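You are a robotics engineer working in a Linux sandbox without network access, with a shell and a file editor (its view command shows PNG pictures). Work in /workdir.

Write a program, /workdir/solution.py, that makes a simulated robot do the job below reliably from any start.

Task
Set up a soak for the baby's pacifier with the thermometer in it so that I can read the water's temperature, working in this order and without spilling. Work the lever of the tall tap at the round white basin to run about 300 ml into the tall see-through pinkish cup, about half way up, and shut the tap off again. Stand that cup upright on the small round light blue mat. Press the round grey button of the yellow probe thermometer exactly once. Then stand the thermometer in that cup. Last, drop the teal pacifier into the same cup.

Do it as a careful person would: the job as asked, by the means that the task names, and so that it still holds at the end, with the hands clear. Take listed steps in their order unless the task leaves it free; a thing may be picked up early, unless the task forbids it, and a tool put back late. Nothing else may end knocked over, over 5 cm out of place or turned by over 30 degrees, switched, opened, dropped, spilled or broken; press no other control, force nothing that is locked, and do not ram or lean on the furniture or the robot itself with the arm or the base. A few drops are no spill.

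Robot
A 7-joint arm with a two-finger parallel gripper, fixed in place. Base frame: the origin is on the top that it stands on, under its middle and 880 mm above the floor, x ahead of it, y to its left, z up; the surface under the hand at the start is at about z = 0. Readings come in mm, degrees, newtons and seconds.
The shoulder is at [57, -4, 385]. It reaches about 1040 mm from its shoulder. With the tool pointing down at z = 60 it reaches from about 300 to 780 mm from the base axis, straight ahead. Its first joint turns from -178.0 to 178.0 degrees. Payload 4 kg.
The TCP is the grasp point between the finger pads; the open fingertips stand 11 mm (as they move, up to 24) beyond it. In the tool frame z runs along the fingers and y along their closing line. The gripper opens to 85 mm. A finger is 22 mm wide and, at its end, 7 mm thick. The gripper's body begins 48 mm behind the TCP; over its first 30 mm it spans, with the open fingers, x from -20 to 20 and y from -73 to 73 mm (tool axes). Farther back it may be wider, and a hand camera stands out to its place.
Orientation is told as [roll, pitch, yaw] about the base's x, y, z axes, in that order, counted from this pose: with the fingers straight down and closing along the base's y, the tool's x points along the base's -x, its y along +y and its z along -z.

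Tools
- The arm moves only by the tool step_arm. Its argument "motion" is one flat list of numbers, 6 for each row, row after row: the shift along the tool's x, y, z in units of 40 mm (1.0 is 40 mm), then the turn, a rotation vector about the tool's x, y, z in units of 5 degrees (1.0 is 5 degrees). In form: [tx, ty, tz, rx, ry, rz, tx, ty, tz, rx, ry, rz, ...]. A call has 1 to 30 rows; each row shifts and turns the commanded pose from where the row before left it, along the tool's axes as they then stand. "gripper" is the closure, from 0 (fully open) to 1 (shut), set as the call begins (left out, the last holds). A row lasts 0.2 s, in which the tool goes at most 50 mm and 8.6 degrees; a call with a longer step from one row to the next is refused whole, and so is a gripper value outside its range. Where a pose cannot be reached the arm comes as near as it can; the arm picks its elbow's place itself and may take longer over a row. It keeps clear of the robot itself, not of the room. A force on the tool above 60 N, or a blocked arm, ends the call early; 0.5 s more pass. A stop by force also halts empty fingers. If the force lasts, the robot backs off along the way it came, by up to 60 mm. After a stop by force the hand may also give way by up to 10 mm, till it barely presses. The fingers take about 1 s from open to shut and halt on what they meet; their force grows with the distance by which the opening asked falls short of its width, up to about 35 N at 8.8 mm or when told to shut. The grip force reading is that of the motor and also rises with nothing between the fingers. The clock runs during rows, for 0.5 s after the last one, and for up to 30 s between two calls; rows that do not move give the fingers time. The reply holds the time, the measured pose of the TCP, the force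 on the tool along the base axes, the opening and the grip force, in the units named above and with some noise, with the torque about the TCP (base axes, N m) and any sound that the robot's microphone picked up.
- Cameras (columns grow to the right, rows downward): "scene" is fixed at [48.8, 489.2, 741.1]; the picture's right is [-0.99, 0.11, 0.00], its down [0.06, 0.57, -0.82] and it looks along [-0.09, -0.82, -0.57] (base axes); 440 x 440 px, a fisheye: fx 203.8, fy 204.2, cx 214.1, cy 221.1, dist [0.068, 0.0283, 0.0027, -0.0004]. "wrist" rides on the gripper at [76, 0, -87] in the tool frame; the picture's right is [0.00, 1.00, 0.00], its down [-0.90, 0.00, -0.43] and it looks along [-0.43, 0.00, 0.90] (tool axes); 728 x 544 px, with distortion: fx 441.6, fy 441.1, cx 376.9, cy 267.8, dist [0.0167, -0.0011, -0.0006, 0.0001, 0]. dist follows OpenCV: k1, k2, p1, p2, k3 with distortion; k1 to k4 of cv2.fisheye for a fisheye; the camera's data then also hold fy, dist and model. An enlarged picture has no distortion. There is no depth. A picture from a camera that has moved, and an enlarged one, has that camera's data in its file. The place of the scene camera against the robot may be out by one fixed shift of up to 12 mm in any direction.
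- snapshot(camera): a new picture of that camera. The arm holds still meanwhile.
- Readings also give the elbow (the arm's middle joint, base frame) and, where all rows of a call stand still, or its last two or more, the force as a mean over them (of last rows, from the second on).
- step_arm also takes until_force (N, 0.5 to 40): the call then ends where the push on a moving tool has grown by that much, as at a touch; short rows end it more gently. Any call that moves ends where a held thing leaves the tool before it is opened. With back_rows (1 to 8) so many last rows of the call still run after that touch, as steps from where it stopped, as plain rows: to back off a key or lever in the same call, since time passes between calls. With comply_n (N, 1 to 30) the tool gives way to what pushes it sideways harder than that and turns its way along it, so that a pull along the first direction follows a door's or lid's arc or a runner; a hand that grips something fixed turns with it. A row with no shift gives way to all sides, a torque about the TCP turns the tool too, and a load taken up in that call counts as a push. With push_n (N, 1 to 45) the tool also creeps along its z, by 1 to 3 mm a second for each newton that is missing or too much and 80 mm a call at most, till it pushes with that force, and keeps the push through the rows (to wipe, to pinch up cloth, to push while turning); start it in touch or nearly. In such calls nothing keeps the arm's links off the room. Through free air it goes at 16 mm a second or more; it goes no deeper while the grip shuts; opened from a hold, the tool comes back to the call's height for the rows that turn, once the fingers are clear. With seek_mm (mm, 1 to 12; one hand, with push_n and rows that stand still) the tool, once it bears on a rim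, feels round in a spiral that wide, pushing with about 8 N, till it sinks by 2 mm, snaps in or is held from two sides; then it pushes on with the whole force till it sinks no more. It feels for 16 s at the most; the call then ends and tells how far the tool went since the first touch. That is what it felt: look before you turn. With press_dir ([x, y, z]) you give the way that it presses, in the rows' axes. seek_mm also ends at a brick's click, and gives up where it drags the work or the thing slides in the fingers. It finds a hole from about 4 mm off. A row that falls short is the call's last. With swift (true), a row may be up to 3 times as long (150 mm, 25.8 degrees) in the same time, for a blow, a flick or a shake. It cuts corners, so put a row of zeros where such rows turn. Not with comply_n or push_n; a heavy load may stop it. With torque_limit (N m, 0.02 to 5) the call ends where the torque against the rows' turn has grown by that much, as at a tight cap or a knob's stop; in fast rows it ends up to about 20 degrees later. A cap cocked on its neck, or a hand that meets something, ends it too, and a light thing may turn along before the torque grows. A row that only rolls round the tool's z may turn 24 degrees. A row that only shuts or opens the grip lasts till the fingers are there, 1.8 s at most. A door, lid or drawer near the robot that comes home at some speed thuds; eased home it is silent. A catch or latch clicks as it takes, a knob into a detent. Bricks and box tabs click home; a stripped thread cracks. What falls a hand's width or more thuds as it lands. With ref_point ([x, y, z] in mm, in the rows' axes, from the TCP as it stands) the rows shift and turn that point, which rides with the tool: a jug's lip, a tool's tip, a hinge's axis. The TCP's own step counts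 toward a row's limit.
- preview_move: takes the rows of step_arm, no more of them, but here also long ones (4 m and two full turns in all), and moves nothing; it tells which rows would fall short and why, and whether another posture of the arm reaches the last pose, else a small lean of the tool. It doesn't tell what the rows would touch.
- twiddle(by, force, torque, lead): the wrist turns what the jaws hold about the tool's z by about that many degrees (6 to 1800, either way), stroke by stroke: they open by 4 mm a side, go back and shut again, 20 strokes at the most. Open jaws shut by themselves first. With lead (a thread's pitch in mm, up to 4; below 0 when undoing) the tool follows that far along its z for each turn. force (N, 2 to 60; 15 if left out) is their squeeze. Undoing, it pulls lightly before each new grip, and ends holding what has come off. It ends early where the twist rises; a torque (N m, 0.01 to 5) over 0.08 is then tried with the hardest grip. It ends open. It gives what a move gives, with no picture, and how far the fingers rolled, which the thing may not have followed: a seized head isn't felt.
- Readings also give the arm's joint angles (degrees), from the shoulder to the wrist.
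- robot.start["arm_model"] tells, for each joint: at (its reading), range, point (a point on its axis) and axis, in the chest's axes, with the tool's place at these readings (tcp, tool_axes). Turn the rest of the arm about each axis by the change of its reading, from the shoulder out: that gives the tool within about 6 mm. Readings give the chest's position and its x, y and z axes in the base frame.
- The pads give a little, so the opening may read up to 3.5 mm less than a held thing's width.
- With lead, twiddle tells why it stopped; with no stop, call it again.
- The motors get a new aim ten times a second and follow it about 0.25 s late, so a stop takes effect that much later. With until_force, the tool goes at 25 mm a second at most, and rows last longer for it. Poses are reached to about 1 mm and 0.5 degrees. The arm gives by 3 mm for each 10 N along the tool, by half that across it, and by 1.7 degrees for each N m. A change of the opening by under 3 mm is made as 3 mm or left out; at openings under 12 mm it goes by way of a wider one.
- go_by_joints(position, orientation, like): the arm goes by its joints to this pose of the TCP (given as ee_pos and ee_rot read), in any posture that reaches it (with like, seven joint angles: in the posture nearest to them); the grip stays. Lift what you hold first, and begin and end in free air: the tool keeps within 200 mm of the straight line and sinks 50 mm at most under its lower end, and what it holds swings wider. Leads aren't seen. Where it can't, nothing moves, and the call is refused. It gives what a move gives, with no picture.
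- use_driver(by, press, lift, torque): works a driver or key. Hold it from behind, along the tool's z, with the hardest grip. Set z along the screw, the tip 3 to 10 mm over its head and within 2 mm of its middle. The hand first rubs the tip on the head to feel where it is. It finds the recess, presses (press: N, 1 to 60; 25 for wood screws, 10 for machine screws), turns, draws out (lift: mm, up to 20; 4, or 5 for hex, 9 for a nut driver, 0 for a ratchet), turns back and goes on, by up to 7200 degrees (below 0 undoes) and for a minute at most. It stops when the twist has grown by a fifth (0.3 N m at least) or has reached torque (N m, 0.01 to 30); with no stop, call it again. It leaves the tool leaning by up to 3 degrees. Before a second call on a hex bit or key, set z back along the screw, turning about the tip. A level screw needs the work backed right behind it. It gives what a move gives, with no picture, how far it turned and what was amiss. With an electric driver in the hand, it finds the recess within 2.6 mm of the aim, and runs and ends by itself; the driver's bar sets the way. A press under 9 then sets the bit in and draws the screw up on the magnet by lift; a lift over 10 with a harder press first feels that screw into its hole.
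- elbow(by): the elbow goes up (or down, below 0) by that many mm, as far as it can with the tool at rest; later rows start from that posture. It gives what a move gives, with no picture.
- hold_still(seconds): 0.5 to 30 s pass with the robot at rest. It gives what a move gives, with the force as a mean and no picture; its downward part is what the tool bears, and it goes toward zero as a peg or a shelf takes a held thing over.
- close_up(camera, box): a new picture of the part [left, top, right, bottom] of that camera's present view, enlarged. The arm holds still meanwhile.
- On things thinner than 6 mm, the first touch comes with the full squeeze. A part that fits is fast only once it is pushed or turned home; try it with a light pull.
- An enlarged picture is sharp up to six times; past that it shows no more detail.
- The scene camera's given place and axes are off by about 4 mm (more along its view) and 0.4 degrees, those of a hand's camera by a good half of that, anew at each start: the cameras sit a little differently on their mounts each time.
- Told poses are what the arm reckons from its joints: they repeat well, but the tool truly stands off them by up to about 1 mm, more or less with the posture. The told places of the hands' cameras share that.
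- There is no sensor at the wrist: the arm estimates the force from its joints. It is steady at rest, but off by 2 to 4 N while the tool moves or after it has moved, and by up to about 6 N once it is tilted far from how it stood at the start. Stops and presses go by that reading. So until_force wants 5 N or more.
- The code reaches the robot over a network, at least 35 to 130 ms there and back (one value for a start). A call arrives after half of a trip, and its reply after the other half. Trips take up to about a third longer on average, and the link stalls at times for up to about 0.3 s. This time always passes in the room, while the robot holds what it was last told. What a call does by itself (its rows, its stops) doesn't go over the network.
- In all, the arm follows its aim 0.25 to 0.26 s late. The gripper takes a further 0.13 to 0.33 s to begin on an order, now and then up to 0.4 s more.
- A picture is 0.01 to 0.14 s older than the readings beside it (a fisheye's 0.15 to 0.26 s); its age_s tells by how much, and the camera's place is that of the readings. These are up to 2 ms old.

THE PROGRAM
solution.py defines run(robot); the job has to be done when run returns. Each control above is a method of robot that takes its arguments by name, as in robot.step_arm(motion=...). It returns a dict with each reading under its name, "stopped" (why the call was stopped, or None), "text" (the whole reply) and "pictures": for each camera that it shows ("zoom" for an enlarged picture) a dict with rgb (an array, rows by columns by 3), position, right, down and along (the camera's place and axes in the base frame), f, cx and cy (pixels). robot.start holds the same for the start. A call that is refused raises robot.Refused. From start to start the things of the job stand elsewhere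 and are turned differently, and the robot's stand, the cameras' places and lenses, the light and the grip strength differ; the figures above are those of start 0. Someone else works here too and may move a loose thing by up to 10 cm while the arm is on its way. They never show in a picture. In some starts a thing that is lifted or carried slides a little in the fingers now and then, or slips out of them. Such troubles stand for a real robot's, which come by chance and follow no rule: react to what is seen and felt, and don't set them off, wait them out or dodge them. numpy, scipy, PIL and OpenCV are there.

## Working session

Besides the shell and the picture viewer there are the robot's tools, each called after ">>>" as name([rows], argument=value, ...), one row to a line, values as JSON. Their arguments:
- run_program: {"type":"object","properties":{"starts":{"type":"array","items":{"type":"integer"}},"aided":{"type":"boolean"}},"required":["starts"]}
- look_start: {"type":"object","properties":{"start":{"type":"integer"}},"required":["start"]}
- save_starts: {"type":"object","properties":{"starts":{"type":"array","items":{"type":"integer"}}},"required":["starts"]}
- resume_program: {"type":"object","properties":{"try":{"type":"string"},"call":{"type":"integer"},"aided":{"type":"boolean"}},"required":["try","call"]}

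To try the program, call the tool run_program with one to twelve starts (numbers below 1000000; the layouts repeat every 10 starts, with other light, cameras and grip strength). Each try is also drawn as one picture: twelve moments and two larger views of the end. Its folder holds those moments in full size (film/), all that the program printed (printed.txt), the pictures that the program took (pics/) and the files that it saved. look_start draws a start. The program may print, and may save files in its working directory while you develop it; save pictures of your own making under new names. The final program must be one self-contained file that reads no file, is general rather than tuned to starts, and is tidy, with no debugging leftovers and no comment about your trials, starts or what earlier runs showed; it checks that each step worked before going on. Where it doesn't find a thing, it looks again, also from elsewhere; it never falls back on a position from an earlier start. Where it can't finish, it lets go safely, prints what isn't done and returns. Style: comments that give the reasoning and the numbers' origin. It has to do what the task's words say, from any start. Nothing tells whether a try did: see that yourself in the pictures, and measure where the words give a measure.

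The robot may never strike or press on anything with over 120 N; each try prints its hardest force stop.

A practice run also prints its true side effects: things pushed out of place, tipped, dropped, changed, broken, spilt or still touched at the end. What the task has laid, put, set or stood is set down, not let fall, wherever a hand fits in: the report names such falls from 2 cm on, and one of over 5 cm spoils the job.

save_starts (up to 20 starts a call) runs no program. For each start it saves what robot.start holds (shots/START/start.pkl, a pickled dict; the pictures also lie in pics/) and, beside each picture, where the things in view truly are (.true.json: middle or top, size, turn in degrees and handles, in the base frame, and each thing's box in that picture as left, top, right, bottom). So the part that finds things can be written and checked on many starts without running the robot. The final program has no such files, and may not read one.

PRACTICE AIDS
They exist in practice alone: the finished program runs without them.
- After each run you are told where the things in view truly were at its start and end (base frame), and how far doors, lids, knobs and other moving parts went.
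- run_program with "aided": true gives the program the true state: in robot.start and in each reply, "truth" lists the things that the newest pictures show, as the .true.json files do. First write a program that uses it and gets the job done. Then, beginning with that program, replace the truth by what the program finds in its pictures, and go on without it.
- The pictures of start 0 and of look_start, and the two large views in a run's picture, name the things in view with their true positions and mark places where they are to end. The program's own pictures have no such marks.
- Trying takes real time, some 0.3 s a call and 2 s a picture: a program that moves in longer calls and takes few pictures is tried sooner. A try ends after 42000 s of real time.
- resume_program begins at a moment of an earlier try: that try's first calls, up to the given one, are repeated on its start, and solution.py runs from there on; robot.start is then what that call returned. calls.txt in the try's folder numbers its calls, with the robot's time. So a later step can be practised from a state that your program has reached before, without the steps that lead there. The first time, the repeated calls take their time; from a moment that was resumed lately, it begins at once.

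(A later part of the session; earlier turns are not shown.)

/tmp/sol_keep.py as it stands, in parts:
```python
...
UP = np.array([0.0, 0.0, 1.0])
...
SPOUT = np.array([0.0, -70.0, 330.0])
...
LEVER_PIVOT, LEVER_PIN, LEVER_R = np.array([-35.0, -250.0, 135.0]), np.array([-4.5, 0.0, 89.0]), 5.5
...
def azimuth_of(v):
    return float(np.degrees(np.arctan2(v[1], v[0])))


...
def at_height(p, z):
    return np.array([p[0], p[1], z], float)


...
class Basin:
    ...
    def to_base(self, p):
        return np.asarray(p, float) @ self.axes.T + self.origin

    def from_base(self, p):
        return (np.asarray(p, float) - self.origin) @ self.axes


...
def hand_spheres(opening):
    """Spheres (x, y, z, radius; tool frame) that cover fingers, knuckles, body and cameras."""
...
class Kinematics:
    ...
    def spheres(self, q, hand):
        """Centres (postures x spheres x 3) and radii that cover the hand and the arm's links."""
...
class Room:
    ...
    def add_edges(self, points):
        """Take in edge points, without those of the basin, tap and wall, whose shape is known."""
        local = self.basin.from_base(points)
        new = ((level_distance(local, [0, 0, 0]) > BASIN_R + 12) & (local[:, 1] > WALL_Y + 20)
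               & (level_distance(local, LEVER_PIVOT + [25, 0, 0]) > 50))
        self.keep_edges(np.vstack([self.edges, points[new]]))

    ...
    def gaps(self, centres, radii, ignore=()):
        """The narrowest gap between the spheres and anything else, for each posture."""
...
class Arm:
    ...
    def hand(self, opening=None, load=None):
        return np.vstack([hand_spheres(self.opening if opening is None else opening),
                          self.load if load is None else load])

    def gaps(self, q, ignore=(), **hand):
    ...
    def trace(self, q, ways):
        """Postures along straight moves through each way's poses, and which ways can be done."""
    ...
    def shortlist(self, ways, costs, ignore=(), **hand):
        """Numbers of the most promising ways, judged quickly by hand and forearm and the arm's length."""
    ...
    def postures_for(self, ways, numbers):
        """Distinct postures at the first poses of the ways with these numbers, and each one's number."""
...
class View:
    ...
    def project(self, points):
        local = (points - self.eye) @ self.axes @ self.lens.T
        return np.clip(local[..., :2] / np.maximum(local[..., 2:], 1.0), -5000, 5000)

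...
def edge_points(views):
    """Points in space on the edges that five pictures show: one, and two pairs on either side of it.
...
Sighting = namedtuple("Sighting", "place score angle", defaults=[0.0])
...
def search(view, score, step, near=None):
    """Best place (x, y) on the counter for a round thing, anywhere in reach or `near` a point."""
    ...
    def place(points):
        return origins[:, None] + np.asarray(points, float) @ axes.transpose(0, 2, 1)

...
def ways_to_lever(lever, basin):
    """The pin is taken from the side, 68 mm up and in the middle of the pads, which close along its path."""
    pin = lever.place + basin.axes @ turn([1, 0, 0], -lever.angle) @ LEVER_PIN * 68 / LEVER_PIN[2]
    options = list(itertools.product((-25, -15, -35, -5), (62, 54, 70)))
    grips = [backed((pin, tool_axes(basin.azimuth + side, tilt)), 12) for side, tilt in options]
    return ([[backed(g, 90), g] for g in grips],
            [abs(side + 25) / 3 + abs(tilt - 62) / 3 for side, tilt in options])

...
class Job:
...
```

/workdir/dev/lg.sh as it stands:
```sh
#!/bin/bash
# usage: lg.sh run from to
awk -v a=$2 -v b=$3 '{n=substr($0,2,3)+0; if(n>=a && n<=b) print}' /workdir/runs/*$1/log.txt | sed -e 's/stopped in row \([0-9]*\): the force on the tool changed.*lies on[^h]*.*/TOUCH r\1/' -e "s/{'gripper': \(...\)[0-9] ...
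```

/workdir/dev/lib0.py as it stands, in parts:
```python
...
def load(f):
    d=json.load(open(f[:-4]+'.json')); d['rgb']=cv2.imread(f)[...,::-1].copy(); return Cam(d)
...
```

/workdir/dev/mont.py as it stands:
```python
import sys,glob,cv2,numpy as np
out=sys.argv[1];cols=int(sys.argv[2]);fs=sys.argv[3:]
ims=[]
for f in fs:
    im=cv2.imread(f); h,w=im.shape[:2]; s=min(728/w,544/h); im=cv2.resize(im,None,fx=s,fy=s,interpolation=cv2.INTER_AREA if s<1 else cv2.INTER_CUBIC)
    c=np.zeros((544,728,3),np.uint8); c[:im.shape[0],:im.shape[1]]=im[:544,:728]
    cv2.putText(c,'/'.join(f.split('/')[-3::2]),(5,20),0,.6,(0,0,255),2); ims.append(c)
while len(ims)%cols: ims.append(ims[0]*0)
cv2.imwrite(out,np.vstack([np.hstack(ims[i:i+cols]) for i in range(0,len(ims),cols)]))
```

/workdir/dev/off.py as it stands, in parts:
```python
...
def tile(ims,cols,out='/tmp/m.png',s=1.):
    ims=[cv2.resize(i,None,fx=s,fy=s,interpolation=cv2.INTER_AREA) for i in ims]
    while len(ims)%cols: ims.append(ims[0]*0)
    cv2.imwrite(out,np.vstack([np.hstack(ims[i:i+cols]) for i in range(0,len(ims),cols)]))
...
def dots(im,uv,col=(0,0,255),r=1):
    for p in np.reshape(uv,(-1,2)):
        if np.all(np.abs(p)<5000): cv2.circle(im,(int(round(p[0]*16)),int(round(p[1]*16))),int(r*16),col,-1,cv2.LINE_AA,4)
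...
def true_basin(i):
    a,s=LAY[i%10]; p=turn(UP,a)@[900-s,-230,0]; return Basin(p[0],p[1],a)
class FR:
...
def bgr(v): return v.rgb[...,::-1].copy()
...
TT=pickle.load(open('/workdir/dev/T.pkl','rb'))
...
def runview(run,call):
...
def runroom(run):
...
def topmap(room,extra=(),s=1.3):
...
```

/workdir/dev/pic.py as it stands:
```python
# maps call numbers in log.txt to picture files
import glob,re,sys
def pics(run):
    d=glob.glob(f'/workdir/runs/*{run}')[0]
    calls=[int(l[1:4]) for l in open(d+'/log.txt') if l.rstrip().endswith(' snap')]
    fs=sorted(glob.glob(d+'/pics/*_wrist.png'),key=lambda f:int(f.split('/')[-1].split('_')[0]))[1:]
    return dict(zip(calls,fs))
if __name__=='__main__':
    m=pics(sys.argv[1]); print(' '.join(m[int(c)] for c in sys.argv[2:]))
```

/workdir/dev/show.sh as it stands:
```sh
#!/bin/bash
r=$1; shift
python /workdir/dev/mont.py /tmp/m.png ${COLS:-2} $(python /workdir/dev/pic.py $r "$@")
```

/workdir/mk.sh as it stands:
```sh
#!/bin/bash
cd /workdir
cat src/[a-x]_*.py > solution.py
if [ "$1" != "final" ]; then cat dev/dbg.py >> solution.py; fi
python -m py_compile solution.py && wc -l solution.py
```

>>> resume_program(try="019_start112", call=102)

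```text
start 112: the program ran to its end; ended at 246 s after 9 calls; force stops 0; side effects: clear cup is still touched; picture: runs/020_start112/film.png
truly, at the start (base frame, mm): measuring cup middle [548.0, -447.0, 68.0], turned -134.0 degrees; drip mat middle [325.0, -572.0, 2.0], turned 3.0 degrees; probe thermometer middle [273.0, -269.0, 7.0], turned -46.0 degrees; pacifier middle [401.0, -471.0, 17.0], turned -112.0 degrees
truly, at the end (base frame, mm): measuring cup middle [417.0, -825.0, 94.0], turned -151.0 degrees; drip mat middle [325.0, -572.0, 2.0], turned 3.0 degrees; probe thermometer middle [273.0, -269.0, 7.0], turned -46.0 degrees; counter tap middle [273.0, -952.0, 152.0], turned to 0.0 degrees (shut 0.0, open 45.0); automatic soap dispenser middle [174.0, -696.0, 85.0], turned 135.0 degrees; battery cover middle [140.0, -730.0, 162.0], turned to -0.0 degrees (shut 0.0, open 120.0); rechargeable battery middle [177.0, -643.0, 25.0], turned 135.0 degrees; battery middle [163.0, -601.0, 25.0], turned 135.0 degrees; rinse cup middle [799.0, -756.0, 35.0], turned -135.0 degrees; gold bangle middle [209.0, -527.0, 9.0], turned 135.0 degrees; jewelry dish middle [180.0, -498.0, 7.0], turned 135.0 degrees
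truly, parts that move: battery cover turns from 0 (shut) to 120 (open) degrees: -0 at the start, -0 to -0 on the way, -0 at the end; counter tap turns from 0 (shut) to 45 (open) degrees: 0 at the start, 0 to 13.3 on the way, 0 at the end; ultrasonic cleaner lid turns from 0 (shut) to 105 (open) degrees: -0 at the start, -0 to -0 on the way, -0 at the end; ultrasonic cleaner start button slides from 0 (shut) to 3 (open) mm: -0 at the start, -0 to -0 on the way, -0 at the end
start 229.5 [461.7, -820.8, 138.7] [7.3, 37.5, 133.3] [-66.2, 81.8, -4.9, 20.1, -0.7, 40.4, 18.3] [-2.1, 0.2, 3.1] [-0.11, -0.03, 0.32] 7.9 None
   TEXT mean force: [-0.94, 0.49, 2.62] | joints allow a turn about the tool's z of: [200.0, -160.0]
preview every row is in reach
lift 231.1 [461.0, -816.5, 143.7] [6.4, 36.4, 132.8] [-66.2, 81.4, -5.0, 19.2, -0.8, 42.8, 18.1] [0.2, 1.0, -2.7] [-0.16, -0.16, -0.03] 7.6 None
   TEXT joints allow a turn about the tool's z of: [200.0, -160.0]
hold 233.7 [461.0, -816.7, 143.9] [6.4, 36.5, 132.8] [-66.2, 81.4, -5.0, 19.3, -0.8, 42.8, 18.1] [0.2, 0.9, -2.7] [-0.15, -0.16, -0.03] 7.6 None
   TEXT mean force: [0.2, 0.95, -2.7]
zero 234.7 [461.0, -816.7, 144.1] [6.4, 36.5, 132.8] [-66.2, 81.4, -5.0, 19.3, -0.8, 42.8, 18.1] [0.2, 0.9, -2.7] [-0.13, -0.15, -0.03] 7.6 None
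   TEXT mean force: [0.18, 0.92, -2.73] | joints allow a turn about the tool's z of: [200.0, -160.0]
preview every row is in reach
lift2 237.6 [458.0, -811.6, 148.1] [6.0, 35.1, 132.5] [-66.1, 80.8, -4.7, 19.0, -0.8, 45.0, 17.9] [0.2, -1.2, -2.2] [0.43, -0.15, 0.36] 7.6 stopped in row 8: the arm was blocked; the commanded pose is now the measured one
   TEXT joints allow a turn about the tool's z of: [200.0, -160.0] | stops so far: 1 | stopped in row 8: the arm was blocked; the commanded pose is now the measured one
hold 240.2 [458.1, -810.7, 144.4] [6.4, 35.1, 132.7] [-66.0, 80.7, -4.5, 19.9, -0.7, 44.1, 17.8] [0.7, -0.4, -4.0] [0.06, -0.09, 0.27] 7.6 None
   TEXT mean force: [0.21, -0.24, -3.54] | stops so far: 1
in 243.2 [448.7, -792.8, 154.3] [6.4, 35.1, 132.8] [-66.6, 74.1, -4.8, 33.5, -0.5, 37.1, 17.8] [-0.9, -0.6, -1.2] [0.29, -0.16, 0.32] 7.6 None
   TEXT joints allow a turn about the tool's z of: [210.0, -170.0] | stops so far: 1
hold 245.9 [448.6, -792.8, 154.3] [6.4, 35.1, 132.7] [-66.6, 74.1, -4.8, 33.5, -0.5, 37.1, 17.8] [-0.9, -0.5, -1.2] [0.28, -0.18, 0.31] 7.6 None
   TEXT mean force: [-0.84, -0.52, -1.19] | stops so far: 1
```

```bash
cd /workdir; ./mk.sh; cat > dev/m1.py <<'E'
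exec(open('/workdir/dev/off.py').read())
for d in sorted(glob.glob('runs/01[789]_*')):
    L=open(d+'/log.txt').read().splitlines(); goal=None; out=[]
    for l in L:
        m=re.search(r'> carry_cup \(\[(.*?)\]',l)
        if m: goal=np.array(m.group(1).split(),float); tcp=None
        m=re.search(r'> set_down \(\(\[(.*?)\]',l)
        if m: tcp=np.array(m.group(1).split(),float)
        m=re.search(r'take',l)
        m=re.search(r'find_cup S\(\[(.*?)\]',l)
        if m and goal is not None and tcp is not None:
            p=np.array(m.group(1).split(),float); left=at_height(tcp-goal,0); left/=np.linalg.norm(left); ahead=np.cross(left,UP)
            out.append('%s a%.1f l%.1f'%('B' if goal[2]>8 else 'M',(p-goal)@ahead,(p-goal)@left)); goal=None
    print(d[-8:],out)
E
python dev/m1.py
```

```text
1690 solution.py
7_start0 ['B a6.5 l-1.0', 'M a1.6 l1.3']
start101 ['B a1.8 l-0.5', 'M a1.8 l0.4']
start102 []
start103 ['B a4.9 l1.1', 'M a9.9 l0.8', 'M a3.9 l0.5']
start104 ['B a3.8 l-0.7', 'M a-0.0 l0.1']
start105 ['B a6.0 l0.3', 'M a2.4 l3.2']
start110 ['B a0.4 l-0.4', 'M a-0.4 l-0.3']
start112 ['B a6.1 l-1.0']
start113 ['B a5.7 l0.0', 'M a8.4 l0.6']
start114 ['B a6.2 l-1.1', 'B a7.5 l-0.3']
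start116 ['B a3.3 l2.6', 'M a1.9 l2.9']
start117 ['B a17.3 l0.8', 'B a5.6 l-1.8', 'B a8.1 l-0.5', 'B a7.2 l-0.3', 'B a11.4 l13.9']
start118 ['B a4.6 l-1.6', 'M a0.9 l-2.9']
start119 ['B a14.6 l4.0', 'B a0.6 l-0.0']
```

```bash
cd /workdir; python - <<'E'
exec(open('dev/off.py').read())
E=pickle.load(open('/workdir/dev/E.pkl','rb'))
for i in E:
    S=dict(zip(('thermometer','pacifier','cup','mat'),(Sighting(*s) for s in E[i][1:])))
    b=true_basin(i)
    print(i,{n:(round(float(np.hypot(*s.place[:2]))),round(azimuth_of(s.place))) for n,s in S.items()},'spout',round(float(np.hypot(*b.to_base(SPOUT)[:2]))))
E
dev/lg.sh 119 55 130 | grep "lever\|FAILED\|g0.9\|step 4 \|step 3 " | head -60
```

```text
10 {'thermometer': (280, -13), 'pacifier': (724, -20), 'cup': (741, 4), 'mat': (628, -3)} spout 949
1 {'thermometer': (441, 2), 'pacifier': (549, -6), 'cup': (644, 5), 'mat': (554, -16)} spout 854
2 {'thermometer': (383, -45), 'pacifier': (627, -49), 'cup': (708, -39), 'mat': (657, -60)} spout 949
3 {'thermometer': (343, 40), 'pacifier': (770, 5), 'cup': (678, 49), 'mat': (639, 35)} spout 901
14 {'thermometer': (383, -9), 'pacifier': (874, -29), 'cup': (816, 3), 'mat': (518, 5)} spout 949
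5 {'thermometer': (270, 34), 'pacifier': (542, 32), 'cup': (557, 51), 'mat': (673, 27)} spout 949
6 {'thermometer': (373, 7), 'pacifier': (626, -8), 'cup': (685, 5), 'mat': (503, -8)} spout 854
17 {'thermometer': (374, 30), 'pacifier': (806, 18), 'cup': (723, 50), 'mat': (693, 30)} spout 949
8 {'thermometer': (368, -10), 'pacifier': (587, -20), 'cup': (536, 7), 'mat': (706, 0)} spout 854
9 {'thermometer': (330, -2), 'pacifier': (834, -32), 'cup': (705, 5), 'mat': (696, -17)} spout 949
[ 68 154.0] step 4 p [ 929.6 -252.6 163.3] w 7.7 F [-1.1 0. -1. ] 
[ 72 161.3] step 4 p [ 912.8 -255.3 214.3] w 38.1 F [-0.2 -0.2 -1.9] 
[ 76 169.4] > work_lever (8.33)
[ 78 174.4] < reach the lever way 0 of 12 cost 0.0 gap [60.] cpu 0.2
[ 78 174.4] > see_lever (4.50)
[ 79 174.4] < find_lever S([ 866.8 -479.8 135. ], 0.94, -0.6) 
[ 79 174.4] < see_lever S([ 866.8 -479.8 135. ], 0.94, -0.6) 
[ 82 182.6] step 2 g0.9 p [ 853.2 -475. 209.1] w 11.5 F [ 1.5 1.7 -1. ] 
[ 83 183.8] step 3 p [ 852.8 -459.8 206.5] w 11.5 F [-0.3 2.6 -0.5] 
[ 85 192.7] step 4 p [ 853.1 -476.8 209.8] w 11.5 F [-2.9 6.8 -1.2] 
[ 87 196.4] step 4 p [ 780.2 -446.5 250.9] w 42.2 F [ 0.2 -1.3 -0.9] 
[ 87 196.4] > see_lever (0.91)
[ 88 196.4] < find_lever S([ 866.8 -479.9 135. ], 0.95, -0.3) 
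[ 88 196.4] < see_lever S([ 866.8 -479.9 135. ], 0.95, -0.3) 
[ 92 201.8] > work_lever (12.04)
[ 95 209.2] step 4 p [ 776.1 -459.8 250.9] w 41.6 F [-1.1 -0.1 -0.2] 
[ 95 209.2] < reach the lever way 3 of 12 cost 3.3 gap [28.] cpu 0.4
[ 95 209.2] > see_lever (4.50)
[ 96 209.2] < find_lever S([ 866.8 -480.1 135. ], 0.84, -0.6) 
[ 96 209.2] < see_lever S([ 866.8 -480.1 135. ], 0.84, -0.6) 
[ 99 216.5] step 2 g0.9 p [ 852.4 -477.1 208.5] w 11.5 F [-0.6 -0.4 -1.4] 
[100 217.6] step 3 p [ 852.2 -461.9 206.1] w 11.5 F [-0.4 -0.6 -1.3] 
[102 230.2] step 4 p [ 852.5 -478.1 208.8] w 12.2 F [-2.6 4.7 -0.7] 
[104 233.5] step 4 p [ 776.3 -462.4 251. ] w 42.2 F [ 0. -0.2 -0.7] 
[104 233.5] > see_lever (0.90)
[105 233.5] < find_lever S([ 866.8 -479.7 135. ], 0.82, 1.3) 
[106 235.2] step 4 p [ 775.5 -432.5 301. ] w 42.2 F [-0.2 -0.5 -0.3] 
[106 235.2] > work_lever (0)
[108 237.8] step 4 p [ 775.2 -459.4 250.7] w 42.2 F [-0.6 0.4 -0.3] 
[108 237.8] < reach the lever way 3 of 12 cost 3.3 gap [27.] cpu 0.3
[112 247.8] step 2 g0.9 p [ 852.8 -477.7 209.2] w 11.5 F [-2.4 2.5 -0.3] 
[113 249.2] step 4 p [ 852.9 -478.2 209.3] w 12.2 F [-6.8 7.3 0.6] 
[115 253.2] step 4 p [ 775.8 -463.5 250.7] w 42.2 F [-0.9 0.3 -0.9] 
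[115 253.2] > see_lever (0.90)
[116 253.2] < find_lever S([ 866.8 -479.7 135. ], 0.82, 1.3) 
[117 255.5] step 4 p [ 776.3 -433.4 301.4] w 42.2 F [-0.7 0. -0.8] 
[117 255.5] > work_lever (0)
[119 258.2] step 4 p [ 775.8 -458.6 250.4] w 42.2 F [-0.8 0.8 0.4] 
[119 258.2] < reach the lever way 3 of 12 cost 3.3 gap [29.] cpu 0.4
[123 267.1] step 2 g0.9 p [ 853. -477.4 209.3] w 11.5 F [-2.1 2.3 0.1] 
[124 268.4] step 4 p [ 853.1 -478.2 209.4] w 12.2 F [-4.7 4.8 0.1] 
[126 272.1] step 4 p [ 776.4 -462.5 250.6] w 42.2 F [-0.9 -0.4 -1.2] 
[126 272.1] > see_lever (0.90)
[127 272.1] < find_lever S([ 866.8 -479.5 135. ], 0.81, 1.1) 
[128 273.6] step 4 p [ 776. -435.3 300.7] w 42.2 F [-0.2 0.4 -2. ] 
[128 273.6] < make_sure_tap_is_shut FAILED the tap may not be shut
[128 273.6] < fill_cup FAILED the tap may not be shut
[128 273.6] > work_lever (0)
[130 276.3] step 4 p [ 775.6 -458.9 251.1] w 42.2 F [ 0.2 -0.4 -1.6] 
[130 276.3] < reach the lever way 3 of 12 cost 3.3 gap [29.] cpu 0.3
```

```bash
cd /workdir; cat > dev/m2.py <<'E'
exec(open('/workdir/dev/off.py').read())
for run,i,lv,q in (('019_start112',2,Sighting(np.array([273.1,-950.6,135]),.8,.3),[-72,50,-2,108,10,-40,-3]),('019_start119',9,Sighting(np.array([866.8,-479.8,135]),.8,-.6),[-22,49,0,113,3,-44,-1])):
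    room,V=runroom(run); job=Job(FR(i)); arm=job.arm; arm.room=room; arm.joints=np.array(q,float); b=room.basin
    print(b.from_base(lv.place))
    for L in (Sighting(b.to_base(LEVER_PIVOT),1),lv):
        ways,costs=ways_to_lever(L,b); ck=dict(opening=42,ignore=('lever',))
        nums=arm.shortlist(ways,costs,**ck); print(nums)
        qs,idx=arm.postures_for(ways,nums); P,done=arm.trace(qs,[ways[k] for k in idx])
        for k in (0,3):
            for j in np.nonzero(idx==k)[0]: print(k,qs[j].round(),done[j],arm.gaps(P[j],**ck).round(), {n:round(float(arm.room.gaps(*arm.model.spheres(P[j],arm.hand(opening=42)),ignore=[x for x in room.clouds if x!=n]+['counter']).min())) for n in room.clouds})
E
python dev/m2.py
```

```text
[ -34.8 -252.7  135. ]
[np.int64(3), np.int64(0), np.int64(5), np.int64(2), np.int64(11), np.int64(1), np.int64(6), np.int64(8), np.int64(7), np.int64(4), np.int64(9)]
0 [-90.  62. -18.  68.  18.  -9.   1.] True [60. 60. 60. 54. 35. 17.] {'basin': 60, 'tap': 17, 'lever': 19, 'clutter': 60}
0 [-92.  63. -21.  68.  10.  -9.  12.] True [60. 60. 60. 54. 35. 17.] {'basin': 60, 'tap': 17, 'lever': 19, 'clutter': 60}
0 [-88.  61. -13.  68.  31. -10. -16.] True [60. 60. 60. 54. 35. 17.] {'basin': 60, 'tap': 17, 'lever': 19, 'clutter': 60}
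0 [-89.  62. -16.  68.  24.  -9.  -6.] True [60. 60. 60. 54. 35. 17.] {'basin': 60, 'tap': 17, 'lever': 19, 'clutter': 60}
3 [-105.   71.  -44.   61.    4.    3.   44.] True [36. 36. 38. 43. 38. 21.] {'basin': 36, 'tap': 21, 'lever': 19, 'clutter': 36}
3 [-84.  63.   7.  62.  78. -28. -69.] True [40. 40. 44. 49. 38. 21.] {'basin': 40, 'tap': 21, 'lever': 19, 'clutter': 40}
[np.int64(3), np.int64(5), np.int64(0), np.int64(11), np.int64(2), np.int64(1), np.int64(6), np.int64(8), np.int64(7), np.int64(9), np.int64(4)]
0 [-91.  62. -19.  67.  19.  -9.   2.] True [60. 60. 60. 52. 33. 15.] {'basin': 60, 'tap': 15, 'lever': 17, 'clutter': 60}
0 [-92.  63. -21.  67.  10.  -8.  12.] True [60. 60. 60. 52. 33. 15.] {'basin': 60, 'tap': 15, 'lever': 17, 'clutter': 60}
0 [-88.  62. -13.  67.  32. -10. -16.] True [60. 60. 60. 52. 33. 15.] {'basin': 60, 'tap': 15, 'lever': 17, 'clutter': 60}
0 [-90.  62. -16.  67.  25.  -9.  -6.] True [60. 60. 60. 52. 33. 15.] {'basin': 60, 'tap': 15, 'lever': 17, 'clutter': 60}
3 [-105.   71.  -44.   60.    4.    4.   45.] True [34. 34. 37. 42. 36. 19.] {'basin': 34, 'tap': 19, 'lever': 17, 'clutter': 34}
3 [-84.  63.   7.  61.  78. -28. -69.] True [39. 39. 43. 48. 36. 19.] {'basin': 39, 'tap': 19, 'lever': 17, 'clutter': 39}
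3 [-84.  63.   8.  61.  78. -29. -69.] True [39. 39. 43. 48. 36. 19.] {'basin': 39, 'tap': 19, 'lever': 17, 'clutter': 39}
[ -35.1 -252.4  135. ]
[np.int64(3), np.int64(0), np.int64(5), np.int64(2), np.int64(11), np.int64(1), np.int64(6), np.int64(8), np.int64(7), np.int64(4), np.int64(9)]
0 [-40.  57. -10.  78.  21. -16.  -8.] True [60. 60. 60. 54. 35. 17.] {'basin': 60, 'tap': 17, 'lever': 19, 'clutter': 60}
0 [-41.  57. -12.  78.  18. -16.  -3.] True [60. 60. 60. 54. 35. 17.] {'basin': 60, 'tap': 17, 'lever': 19, 'clutter': 60}
0 [-39.  57.  -7.  78.  24. -17. -13.] True [60. 60. 60. 54. 35. 17.] {'basin': 60, 'tap': 17, 'lever': 19, 'clutter': 60}
3 [-60.  67. -42.  72.  18.  -4.  28.] True [30. 30. 31. 33. 37. 21.] {'basin': 30, 'tap': 21, 'lever': 19, 'clutter': 30}
3 [-60.  66. -41.  72.  29.  -4.  15.] True [30. 30. 31. 33. 37. 21.] {'basin': 30, 'tap': 21, 'lever': 19, 'clutter': 30}
3 [-59.  65. -38.  72.  45.  -5.  -2.] True [31. 31. 31. 33. 37. 21.] {'basin': 31, 'tap': 21, 'lever': 19, 'clutter': 31}
3 [-46.  59.  -9.  72.  69. -21. -47.] True [38. 38. 38. 40. 38. 21.] {'basin': 38, 'tap': 21, 'lever': 19, 'clutter': 38}
3 [-43.  59.  -4.  72.  68. -24. -50.] True [40. 40. 39. 41. 38. 21.] {'basin': 39, 'tap': 21, 'lever': 19, 'clutter': 39}
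[np.int64(3), np.int64(5), np.int64(11), np.int64(0), np.int64(2), np.int64(1), np.int64(6), np.int64(9), np.int64(8), np.int64(7), np.int64(4)]
0 [-41.  57. -10.  77.  22. -16.  -8.] True [60. 60. 60. 52. 33. 14.] {'basin': 60, 'tap': 14, 'lever': 16, 'clutter': 60}
0 [-42.  58. -13.  77.  18. -15.  -3.] True [60. 60. 60. 52. 33. 14.] {'basin': 60, 'tap': 14, 'lever': 16, 'clutter': 60}
0 [-39.  57.  -7.  77.  25. -16. -13.] True [60. 60. 60. 52. 33. 14.] {'basin': 60, 'tap': 14, 'lever': 16, 'clutter': 60}
3 [-61.  67. -43.  71.  17.  -3.  29.] True [28. 28. 28. 31. 36. 19.] {'basin': 28, 'tap': 19, 'lever': 16, 'clutter': 28}
3 [-60.  67. -42.  71.  28.  -3.  17.] True [28. 28. 28. 31. 36. 19.] {'basin': 28, 'tap': 19, 'lever': 16, 'clutter': 28}
3 [-59.  66. -40.  71.  43.  -4.   0.] True [28. 28. 29. 30. 35. 19.] {'basin': 28, 'tap': 19, 'lever': 16, 'clutter': 28}
3 [-43.  59.  -3.  72.  69. -24. -51.] True [37. 37. 37. 39. 36. 19.] {'basin': 37, 'tap': 19, 'lever': 16, 'clutter': 37}
3 [-45.  59.  -7.  72.  70. -22. -49.] True [36. 36. 36. 38. 36. 19.] {'basin': 36, 'tap': 19, 'lever': 16, 'clutter': 36}
```

```bash
cd /workdir; dev/lg.sh 117 41 76 | grep -v "snap\|locate\|reach look\|come_over (cup" | cut -c1-120; echo ------; dev/lg.sh 119 41 60 | grep -v "snap\|locate\|reach look\|come_over (cup" | cut -c1-120
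```

```text
[ 41 96.4] go_b p [433.2 580.6 201.7] w 37.8 F [ 1.2 -2.6 1.6] q [75 46 21 94 -6 6 -8] 
[ 41 96.4] < reach the cup way 0 of 11 cost 0.0 gap [60.] cpu 0.2
[ 42 96.4] < find_cup S([466.3 553.4 0. ], 0.71, 0.0) 
[ 43 97.7] step 1 p [432.5 582.2 202.9] w 37.8 F [ 0.2 -0.2 1.5] 
[ 43 97.7] < come_over (([432.3 582.1 202. ], arr(3, 3)), ([432.3 582.1 127. ], arr(3, 3))) 
[ 44 101.7] step 16 {'until_force': 8} p [432.1 582.6 126.7] w 37.8 F [-1.5 0.9 2. ] 
[ 45 103.4] step 2 g1.0 p [431.9 582.7 127. ] w 9.0 F [-1.1 1.2 2.5] 
[ 45 103.4] < take ([-80.4 32.3 103.3], arr(3, 3)) 
[ 46 104.8] step 4 p [432.1 582.7 152. ] w 9.0 F [ 0.2 -2.3 -2.2] 
[ 46 104.8] > carry_cup ([848. 422.4 12. ], False)
[ 47 109.1] step 9 p [431.4 581.7 287.3] w 8.3 F [ 0.9 -1.5 -0.1] 
[ 48 113.4] step 18 p [687.2 460.1 287.3] w 8.3 F [-0.9 -1.3 1.6] 
[ 49 116.5] step 12 p [828.4 461.9 163.8] w 8.3 F [-0.4 -1.3 1.3] 
[ 49 116.5] > set_down (([828.2 462.2 139. ], arr(3, 3)))
[ 50 119.1] step 12 {'until_force': 6} p [827.6 463.4 145.9] w 8.3 F [-0.7 -1.1 0.3] TOUCH r10
[ 51 120.6] step 6 {'until_force': 6} p [827.7 462.7 146.2] w 8.3 F [1.4 0. 1.5] TOUCH r4
[ 51 120.6] > release ((([828.2 462.2 214. ], arr(3, 3))))
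[ 52 122.3] step 2 g0.5 p [828.2 462. 145.7] w 38.1 F [ 0. -0.2 1.4] 
[ 53 124.0] step 4 p [828. 462.1 214.1] w 38.1 F [-0.4 -0.8 -0.6] 
[ 54 127.5] go_b p [726.2 468.9 208.1] w 38.1 F [ 2. -1.1 0.5] q [ 37 56 3 78 -11 -5 -1] 
[ 55 130.3] go_b p [657.6 327.1 221.1] w 38.1 F [-0.1 -0.9 2. ] q [ 30 48 0 114 -4 -45 1] 
[ 56 132.2] step 2 g0.0 p [657.7 327.2 221.1] w 85.1 F [-0.1 -0.9 2. ] 
[ 57 132.2] < find_cup S([863.1 430.8 12. ], 0.81, 0.0) 
[ 57 132.2] > move_cup ([848. 422.4 12. ])
[ 57 132.2] > take (cup, function, 38)
[ 58 133.7] go_b p [672.7 336.2 221. ] w 85.1 F [ 0.2 -2.8 -1.3] q [ 30 49 1 111 -4 -42 1] 
[ 59 133.7] < find_cup S([862.4 431. 12. ], 0.78, 0.0) 
[ 60 135.9] step 2 g0.5 p [672.9 336.4 221.5] w 37.8 F [ 0.1 -2.8 -0.8] 
[ 61 141.7] go_b p [792.5 508.2 263.4] w 37.8 F [-1.5 -0.4 0.7] q [36 67 4 31 0 43 4] 
[ 62 143.6] step 6 p [834.6 465.5 214.9] w 37.8 F [-1. -0.3 2.2] 
[ 62 143.6] < reach the cup way 1 of 11 cost 1.5 gap [22.] cpu 0.5
[ 63 143.6] < find_cup S([861.5 432.7 12. ], 0.69, 0.0) 
[ 64 144.8] step 1 p [833.4 467.9 213.2] w 37.8 F [0.5 0.4 0.6] 
[ 64 144.8] < come_over (([833.6 467.5 214. ], arr(3, 3)), ([833.6 467.5 139. ], arr(3, 3))) 
[ 65 148.4] step 15 {'until_force': 8} p [833.3 468.2 139.3] w 37.8 F [-0.5 -1.7 2.4] 
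[ 66 150.3] step 2 g1.0 p [833.4 468.3 139.8] w 7.7 F [1. 0.2 2.8] 
[ 66 150.3] < take ([-80.8 33.3 103.7], arr(3, 3)) 
[ 67 151.7] step 4 p [833.5 468. 164.4] w 7.7 F [ 0. -0.2 -0.3] 
[ 67 151.7] > carry_cup ([848. 422.4 12. ], False)
[ 68 154.0] step 5 p [827.8 462.7 163.3] w 7.7 F [ 0. -1.8 1.5] 
[ 68 154.0] > set_down (([828.2 462.2 139. ], arr(3, 3)))
[ 69 157.3] step 12 {'until_force': 6} p [828.2 461.8 139.8] w 7.7 F [0. 1.2 0.9] TOUCH r12
[ 69 157.3] > release ((([828.2 462.2 214. ], arr(3, 3))))
[ 70 159.0] step 2 g0.5 p [828.2 461.8 139.8] w 38.4 F [0.2 1.1 0.5] 
[ 71 160.5] step 4 p [827.8 461.8 214. ] w 38.4 F [-1.4 -0.9 -1.2] 
[ 72 163.3] go_b p [767.3 459.4 307.7] w 38.4 F [ 0. -2.1 1.6] q [40 51 10 66 2 14 -7] 
[ 73 167.1] go_b p [657.9 327.9 221.5] w 38.4 F [ 1.6 -0.9 -0.1] q [ 30 48 1 114 -4 -45 1] 
[ 74 169.0] step 2 g0.0 p [657.8 327.5 221.4] w 85.1 F [ 1.5 -0.9 -0.1] 
[ 75 169.0] < find_cup S([853.8 423.3 12. ], 0.79, 0.0) 
[ 75 169.0] < cup_under_spout [853.8 423.3 12. ] cpu 5.6
[ 75 169.0] > water_in_cup ()
[ 75 169.0] < water_level (2.90, 0.15) 
[ 75 169.0] < water_in_cup 0.00 
[ 75 169.0] > work_lever (8.33)
[ 76 171.2] step 2 g0.5 p [657.8 327.5 221.3] w 41.9 F [ 1.6 -0.9 0. ] 
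------
[ 41 96.8] < find_cup S([701.1 64.9 0. ], 0.82, 0.0) 
[ 42 98.7] step 2 g0.5 p [551.7 52.8 273.1] w 38.4 F [-0.6 -1. -0.6] 
[ 43 101.0] go_b p [697.2 109.3 202.1] w 38.4 F [-0.9 -0.7 -0.3] q [ 26 42 18 104 -3 -1 -7] 
[ 43 101.0] < reach the cup way 0 of 11 cost 0.0 gap [60.] cpu 0.2
[ 44 101.0] < find_cup S([702.5 68. 0. ], 0.69, 0.0) 
[ 45 101.9] step 1 p [698.1 113. 201.7] w 38.4 F [-0.3 -0.5 -0.5] 
[ 45 101.9] < come_over (([698.2 112.3 202. ], arr(3, 3)), ([698.2 112.3 127. ], arr(3, 3))) 
[ 46 105.5] step 15 {'until_force': 8} p [697.9 113.1 127.5] w 38.4 F [-0.2 -0.5 0.6] 
[ 47 108.0] step 2 g1.0 p [697.7 112.9 127.7] w 8.3 F [-0.5 -0.7 2.9] 
[ 47 108.0] < take ([-80.1 32.8 104.2], arr(3, 3)) 
[ 48 109.3] step 4 p [697. 112.7 151. ] w 8.0 F [-1. -1. -1.5] 
[ 48 109.3] > carry_cup ([ 898.7 -296.8 12. ], False)
[ 49 112.7] step 9 p [697. 113. 287.8] w 8.0 F [ 0. 0.3 -1.2] 
[ 50 117.6] step 18 p [ 811.4 -155.8 288.4] w 7.7 F [-1.3 1.9 -1.8] 
[ 51 120.7] step 12 p [ 912.2 -254.8 163.3] w 7.0 F [-1. -0.6 -0.5] 
[ 51 120.7] > set_down (([ 912.6 -254.5 139. ], arr(3, 3)))
[ 52 123.5] step 12 {'until_force': 6} p [ 913.4 -254.8 141.6] w 7.0 F [-0.4 -0.4 0.8] TOUCH r11
[ 52 123.5] > release ((([ 912.6 -254.5 214. ], arr(3, 3))))
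[ 53 125.0] step 2 g0.5 p [ 913.2 -254.9 141.5] w 38.1 F [-0.4 0. -0.4] 
[ 54 127.2] step 4 p [ 912.2 -254.5 212.8] w 38.1 F [-0.8 0. -0.5] 
[ 55 130.5] go_b p [ 843.1 -189.6 209.7] w 38.1 F [-1.2 -0.8 0.2] q [-14 55 0 81 -7 -7 1] 
[ 56 133.3] go_b p [ 696.8 -230.6 220.6] w 38.1 F [ 0. -0.6 -0.1] q [-22 48 -1 115 3 -46 0] 
[ 57 135.0] step 2 g0.0 p [ 697. -230.3 220.4] w 85.1 F [-0.1 -0.5 0. ] 
[ 58 135.0] < find_cup S([ 913.8 -297.6 12. ], 0.78, 0.0) 
[ 58 135.0] > move_cup ([ 898.7 -296.8 12. ])
[ 58 135.0] > take (cup, function, 38)
[ 59 137.1] go_b p [ 711.6 -231.8 221.6] w 85.1 F [-1.5 -0.6 -1.5] q [-21 49 -1 112 3 -44 0] 
[ 60 137.1] < find_cup S([ 913.9 -297.4 12. ], 0.77, 0.0) 
```

```bash
cd /workdir; n=$(grep -n "> drop_pacifier" runs/019_start113/log.txt | head -1 | sed 's/.*\[ *\([0-9]*\) .*/\1/'); echo $n; dev/lg.sh 113 $n 250 | grep -v "snap" | cut -c1-150 | head -60; cat shots/3/pics/*scene*.true.json 2>/dev/null | head -c 2500; ls shots shots/3
```

```text
176
[176 351.7] < coloured_points arr(831, 3)[558. 397.8 132. ] 
[176 351.7] < thermometer_in_cup arr(831, 3)[558. 397.8 132. ] 
[176 351.7] > drop_pacifier (False)
[176 351.7] > lower_pacifier ()
[176 351.7] > take (pacifier, function, 32)
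[176 351.7] > come_over (pacifier, function, 32)
[176 351.7] > locate (pacifier)
[177 355.1] go_b p [680.1 119.3 306.7] w 85.2 F [ 1. -0.4 2.2] q [ 29 34 19 87 5 37 -34] 
[178 356.5] step 4 p [680.3 94.4 256.9] w 85.2 F [ 1. -2.4 1.7] 
[178 356.5] < reach look at [767. 72. 15.] way 19 of 90 cost 15.0 gap [30.] cpu 0.4
[179 356.5] < find_pacifier S([767.5 72.1 26. ], 0.95, 81.7) 
[179 356.5] < locate S([767.5 72.1 26. ], 0.95, 81.7) 
[179 356.5] > scan ([767.5 72.1 26. ], 380)
[180 359.9] go_b p [622.5 58.3 262.6] w 85.2 F [ 1.2 -1.5 2.7] q [ 7 27 1 118 0 -4 -1] 
[180 359.9] < reach look at [768. 72. 26.] way 3 of 90 cost 8.0 gap [51.] cpu 0.6
[182 361.0] step 2 p [668. 58.9 263.5] w 85.2 F [ 1.6 -1.6 2.3] 
[184 362.4] step 3 p [621.8 103.1 262.6] w 85.2 F [ 1.3 -1.9 2.6] 
[186 363.8] step 3 p [577.4 58.1 262.9] w 85.2 F [ 1.2 -1.8 2.5] 
[188 365.2] step 3 p [622.2 13.9 262. ] w 85.2 F [ 0.8 -1.1 1.6] 
[190 374.8] step 2 g0.6 p [622.3 13.3 262.7] w 32.0 F [ 0.3 -1. 1.9] 
[191 379.3] go_b p [652.9 298.4 424.2] w 32.0 F [ 0.7 -1.8 2.4] q [ 13 22 -16 97 1 11 -9] 
[192 384.1] go_b p [768.7 106.7 130.4] w 32.0 F [0.4 1.2 1.7] q [ 13 82 4 9 6 92 -17] 
[193 385.5] step 4 p [768.3 83.2 83.2] w 32.0 F [2. 2.2 3.8] 
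[193 385.5] < reach the pacifier way 1212 of 2520 cost 2.4 gap [17.] cpu 2.7
[194 385.5] < find_pacifier S([767.7 72.1 26. ], 0.90, 90.9) 
[195 386.8] step 1 p [768.4 81.4 81.4] w 32.0 F [2.8 0.3 2.4] 
[195 386.8] < come_over (([768.5 81.7 80.2], arr(3, 3)), ([767.9 74.4 38.8], arr(3, 3))) cpu 14.4
[196 389.2] step 9 {'until_force': 8} p [767.3 73.9 33.6] w 32.0 F [-1.2 0. 0.9] 
[197 390.8] step 2 g1.0 p [767.4 73.7 33.6] w 12.0 F [-0.9 0.2 1.3] 
[197 390.8] < take ([0.4 0.2 7.8], arr(3, 3)) cpu 14.4
[198 391.8] step 1 p [767.6 73.6 42.2] w 12.0 F [-0.7 -0.1 0.4] 
[199 392.9] step 3 p [768.6 82.2 80.3] w 12.0 F [-0.6 -0.5 1.1] 
[200 394.4] step 3 p [768.5 105.9 129.4] w 12.0 F [0.9 0.1 1.1] 
[200 394.4] > locate (cup)
[201 400.3] go_b p [446.1 315. 304. ] w 12.0 F [ 0.3 -1.4 4. ] q [ 44 16 5 118 5 16 -9] 
[201 400.3] < reach look at [530. 374. 66.] way 6 of 90 cost 8.0 gap [60.] cpu 0.2
[202 400.3] < find_cup S([530. 371.6 4. ], 0.59, 0.0) 
[202 400.3] < locate S([530. 371.6 4. ], 0.59, 0.0) 
[202 400.3] > thermometer_in_cup ()
[203 402.6] go_b p [430.5 375.5 286.5] w 12.0 F [-0.4 -2.7 3.1] q [ 56 22 10 111 8 20 -20] 
[203 402.6] < reach look at [530. 372. 104.] way 0 of 90 cost 0.0 gap [60.] cpu 0.6
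[205 404.4] step 5 p [499.4 275.9 288. ] w 12.0 F [ 0.5 -0.7 1.8] 
[206 404.4] < coloured_points arr(823, 3)[562. 395.6 132. ] 
[206 404.4] < thermometer_in_cup arr(823, 3)[562. 395.6 132. ] 
[207 408.3] go_b p [520.8 366. 258.1] w 12.0 F [0.4 0.6 1.6] q [44 44 2 69 10 67 -3] 
[207 408.3] < reach the cup way 70 of 90 cost 9.7 gap [57.] cpu 0.5
[208 412.9] step 20 {'until_force': 7} p [520.7 366.8 159. ] w 12.0 F [0.1 0.3 0.5] 
[208 412.9] > release ((([520.9 366.1 258.6], arr(3, 3)), ([520.8 366. 258.1], arr(3, 3))))
[209 414.5] step 2 g0.6 p [520.7 366.8 159.1] w 32.5 F [-0.3 0.2 0.8] 
[210 416.3] step 6 p [520.7 367.2 258.9] w 32.5 F [ 0.8 -0.7 0.6] 
[210 416.3] > pacifier_in_cup ()
[211 419.7] go_b p [430.5 374.8 287.4] w 32.5 F [ 0.3 -0.7 2.3] q [ 55 22 8 111 8 21 -20] 
[212 421.6] step 2 g0.0 p [430.6 374.9 287.3] w 85.2 F [ 0.3 -0.8 2.4] 
[212 421.6] < reach look at [530. 372. 104.] way 0 of 90 cost 0.0 gap [60.] cpu 0.3
[214 423.3] step 5 p [499.4 277. 287.2] w 85.2 F [ 0.2 -0.9 2. ] 
[215 423.3] < coloured_points arr(966, 3)[522. 371.6 60. ] 
[215 423.3] < pacifier_in_cup True 
[215 423.3] real 1808
{"time_s": 0.0, "things": [{"name": "measuring cup", "centre": [445.0, 513.0, 68.0], "size": [100.0, 95.0, 135.0], "yaw": 59.0, "tilt": 0, "foot_top_z": [0.0, 135.0], "box": [144, 369, 187, 414]}, {"name": "drip mat", "centre": [524.0, 367.0, 2.0], "size": [92.0, 92.0, 4.0], "yaw": 84.0, "tilt": 0, "foot_top_z": [0.0, 4.0], "box": [187, 348, 215, 373]}, {"name": "probe thermometer start button", "centre": [330.0, 250.0, 16.0], "handles": [[330.0, 250.0, 18.0]], "moves": "slides", "axis": [0.0, 0.0, -1.0], "now": -0.0, "shut_open": [0.0, 2.0]}, {"name": "probe thermometer", "centre": [262.0, 224.0, 7.0], "size": [170.0, 28.0, 14.0], "yaw": -158.0, "tilt": 0, "foot_top_z":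 [0.0, 14.0], "box": [255, 377, 316, 420]}]}shots:
0
1
10
11
12
13
14
15
16
17
18
19
2
3
4
5
6
7
8
9

shots/3:
pics
start.pkl
```

```bash
cd /workdir; COLS=2 dev/show.sh 113 179 181 194 189; python - <<'E'
exec(open('dev/off.py').read())
for k,t in TT[3].items() if isinstance(TT,dict) else []:
    print(k, t if not isinstance(t,dict) else {x:t[x] for x in ('centre','size','yaw') if x in t})
E
```

```text
measuring cup [445.0, 513.0, 68.0]
drip mat [524.0, 367.0, 2.0]
probe thermometer [262.0, 224.0, 7.0]
probe thermometer start button [330.0, 250.0, 16.0]
pacifier [758.0, 71.0, 17.0]
```

View /tmp/m.png

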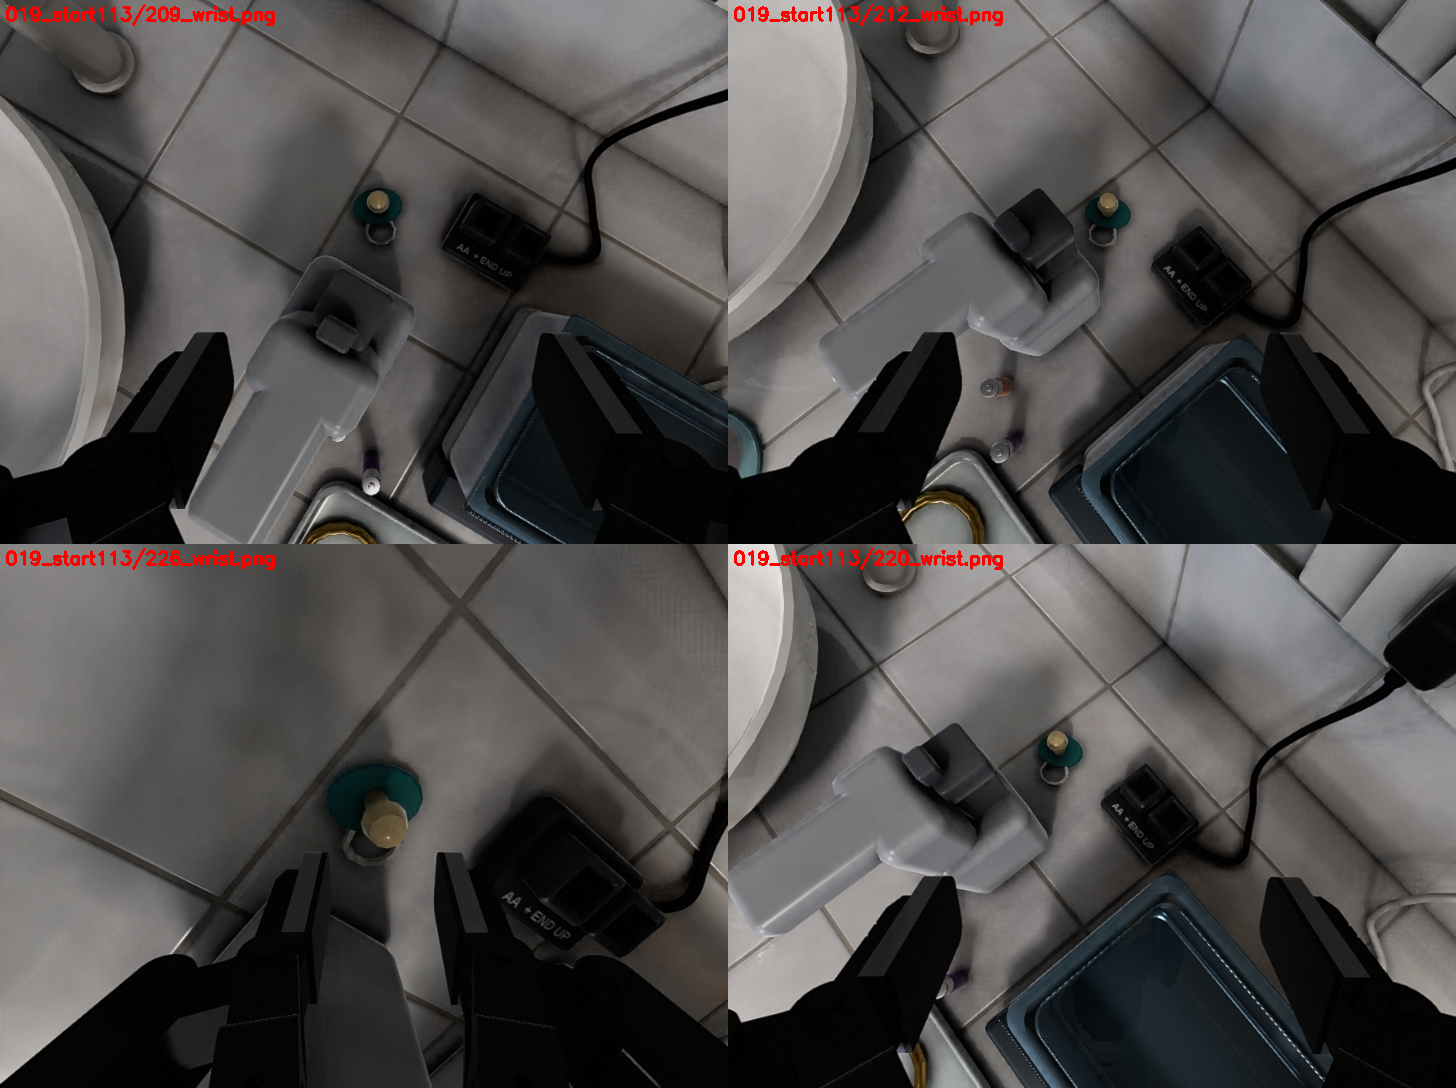

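```bash
cd /workdir; cat > dev/m3.py <<'E'
exec(open('/workdir/dev/off.py').read())
run='019_start113'
room,V=runroom(run)
vs=[runview(run,c) for c in (181,183,185,187,189)]
pts=edge_points([vs[i] for i in (0,1,3,2,4)])
room.add_edges(pts)
ims=[]
for v,P in ((vs[0],pts),(vs[4],room.edges)):
    im=bgr(v)
    for p,u in zip(P,v.project(P)):
        c=cv2.applyColorMap(np.uint8([[min(p[2]*1.3,255)]]),cv2.COLORMAP_JET)[0,0]; dots(im,u,[int(x) for x in c],1.5)
    ims.append(im)
v=runview(run,194); ax=v.arm.axes; H=hand_spheres(32); C=np.array([767.3,73.9,33.6])+H[:,:3]@ax.T
print(np.c_[room.basin.from_base(C),H[:,3]].round())
t=topmap(room,[C],s=1.3)
L=room.basin.from_base(room.edges); m=(abs(L[:,0]+285)<70)&(L[:,1]<-60)&(L[:,1]>-260)
G=np.zeros((21,15),int)
for p in L[m]: G[int((p[1]+260)//10),int((p[0]+355)//10)]=max(G[int((p[1]+260)//10),int((p[0]+355)//10)],p[2])
for j in range(20,-1,-1): print(-260+10*j,' '.join('%3d'%g if g else '  .' for g in G[j]))
tile(ims,2)
E
python dev/m3.py; grep -rho '"name": "automatic soap dispenser"[^}]*' shots/*/pics/*.true.json | head -2
```

```text
[[-277. -272.   21.    7.]
 [-276. -271.   32.    7.]
 [-274. -269.   45.    7.]
 [-271. -280.   21.    7.]
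 [-269. -278.   32.    7.]
 [-268. -277.   45.    7.]
 [-274. -276.   61.   15.]
 [-279. -280.   75.   19.]
 [-282. -283.  107.   22.]
 [-264. -267.  104.   22.]
 [-220. -303.  196.   25.]
 [-246. -246.   13.    7.]
 [-244. -244.   25.    7.]
 [-242. -243.   38.    7.]
 [-239. -253.   13.    7.]
 [-238. -252.   25.    7.]
 [-236. -250.   38.    7.]
 [-232. -241.   52.   15.]
 [-224. -234.   62.   19.]
 [-213. -225.   91.   22.]
 [-230. -239.   97.   22.]
 [-178. -268.  186.   25.]
 [-242. -249.  137.   40.]
 [-237. -245.  171.   44.]
 [-193. -310.  130.   25.]
 [-208. -286.  147.   15.]
 [-196. -289.  191.   25.]]
-60   .   .   .   .   .   .   .   .   .   .   .   .   .   .   .
-70   .   .   .   .   . 156 175 164   .   .   .   .   .   .   .
-80  48   .   .   .   . 164 172 172 167   .   .   .   .   .   .
-90  49   .   .   .   . 167   .   . 164   .   .   .   .   .   .
-100   .   .  48  53  52  14   .   . 167   .   .   .   .   .   .
-110   .  44  48  48  49   .   .   . 170   .   .   .   .   .   .
-120   .   .   .   .   .   .   .   . 170   .   .   .   .   .   .
-130   .   .   .   .  89  39  39 167 164   .   .   .   .   .   .
-140   .   .  17  24 162 170  39   . 170   .   .   .   .   .   .
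-150   .   .  29 114 170 170   .   . 172 172  44  19   .   .   .
-160   .   .  19 114 170   .   .   .   . 169   .   .   .   .   .
-170   .   .  19 129 173 173 175 175 170 170   .   .   .   .   .
-180   .   .  13  95 156 165 182 182 175 160   .   .   .   .   .
-190   .   .  19  97 110 180 181 180 172 159   .   .   .   .   .
-200   .   .  19 113 113 159   . 175 165 156   .   .   .   .   .
-210   .   .   . 105 105 165 163 163 165   .   .   .   .   .   .
-220   .   .   .   .  95   .   .   .   .   .   .   .   .   .   .
-230   .   .   .   .   .   .   .   .   .   .   .   .   .   .   .
-240   .   .   .   .   .   .   .   .   .   .  13   .   .   .   .
-250   .   .   .   .   .   .   .   .   .   .  30   .   .   .   .
-260   .  19   .  14  17   .   .   .  24  34  26   .   .   .   .
"name": "automatic soap dispenser", "centre": [615.0, -369.0, 85.0], "size": [75.0, 138.0, 170.0], "yaw": 180.0, "tilt": 0, "foot_top_z": [0.0, 170.0], "box": [355, 246, 382, 279]
"name": "automatic soap dispenser", "centre": [615.0, -369.0, 85.0], "size": [75.0, 138.0, 170.0], "yaw": 180.0, "tilt": 0, "foot_top_z": [0.0, 170.0], "box": [-3, 180, 149, 311]
```

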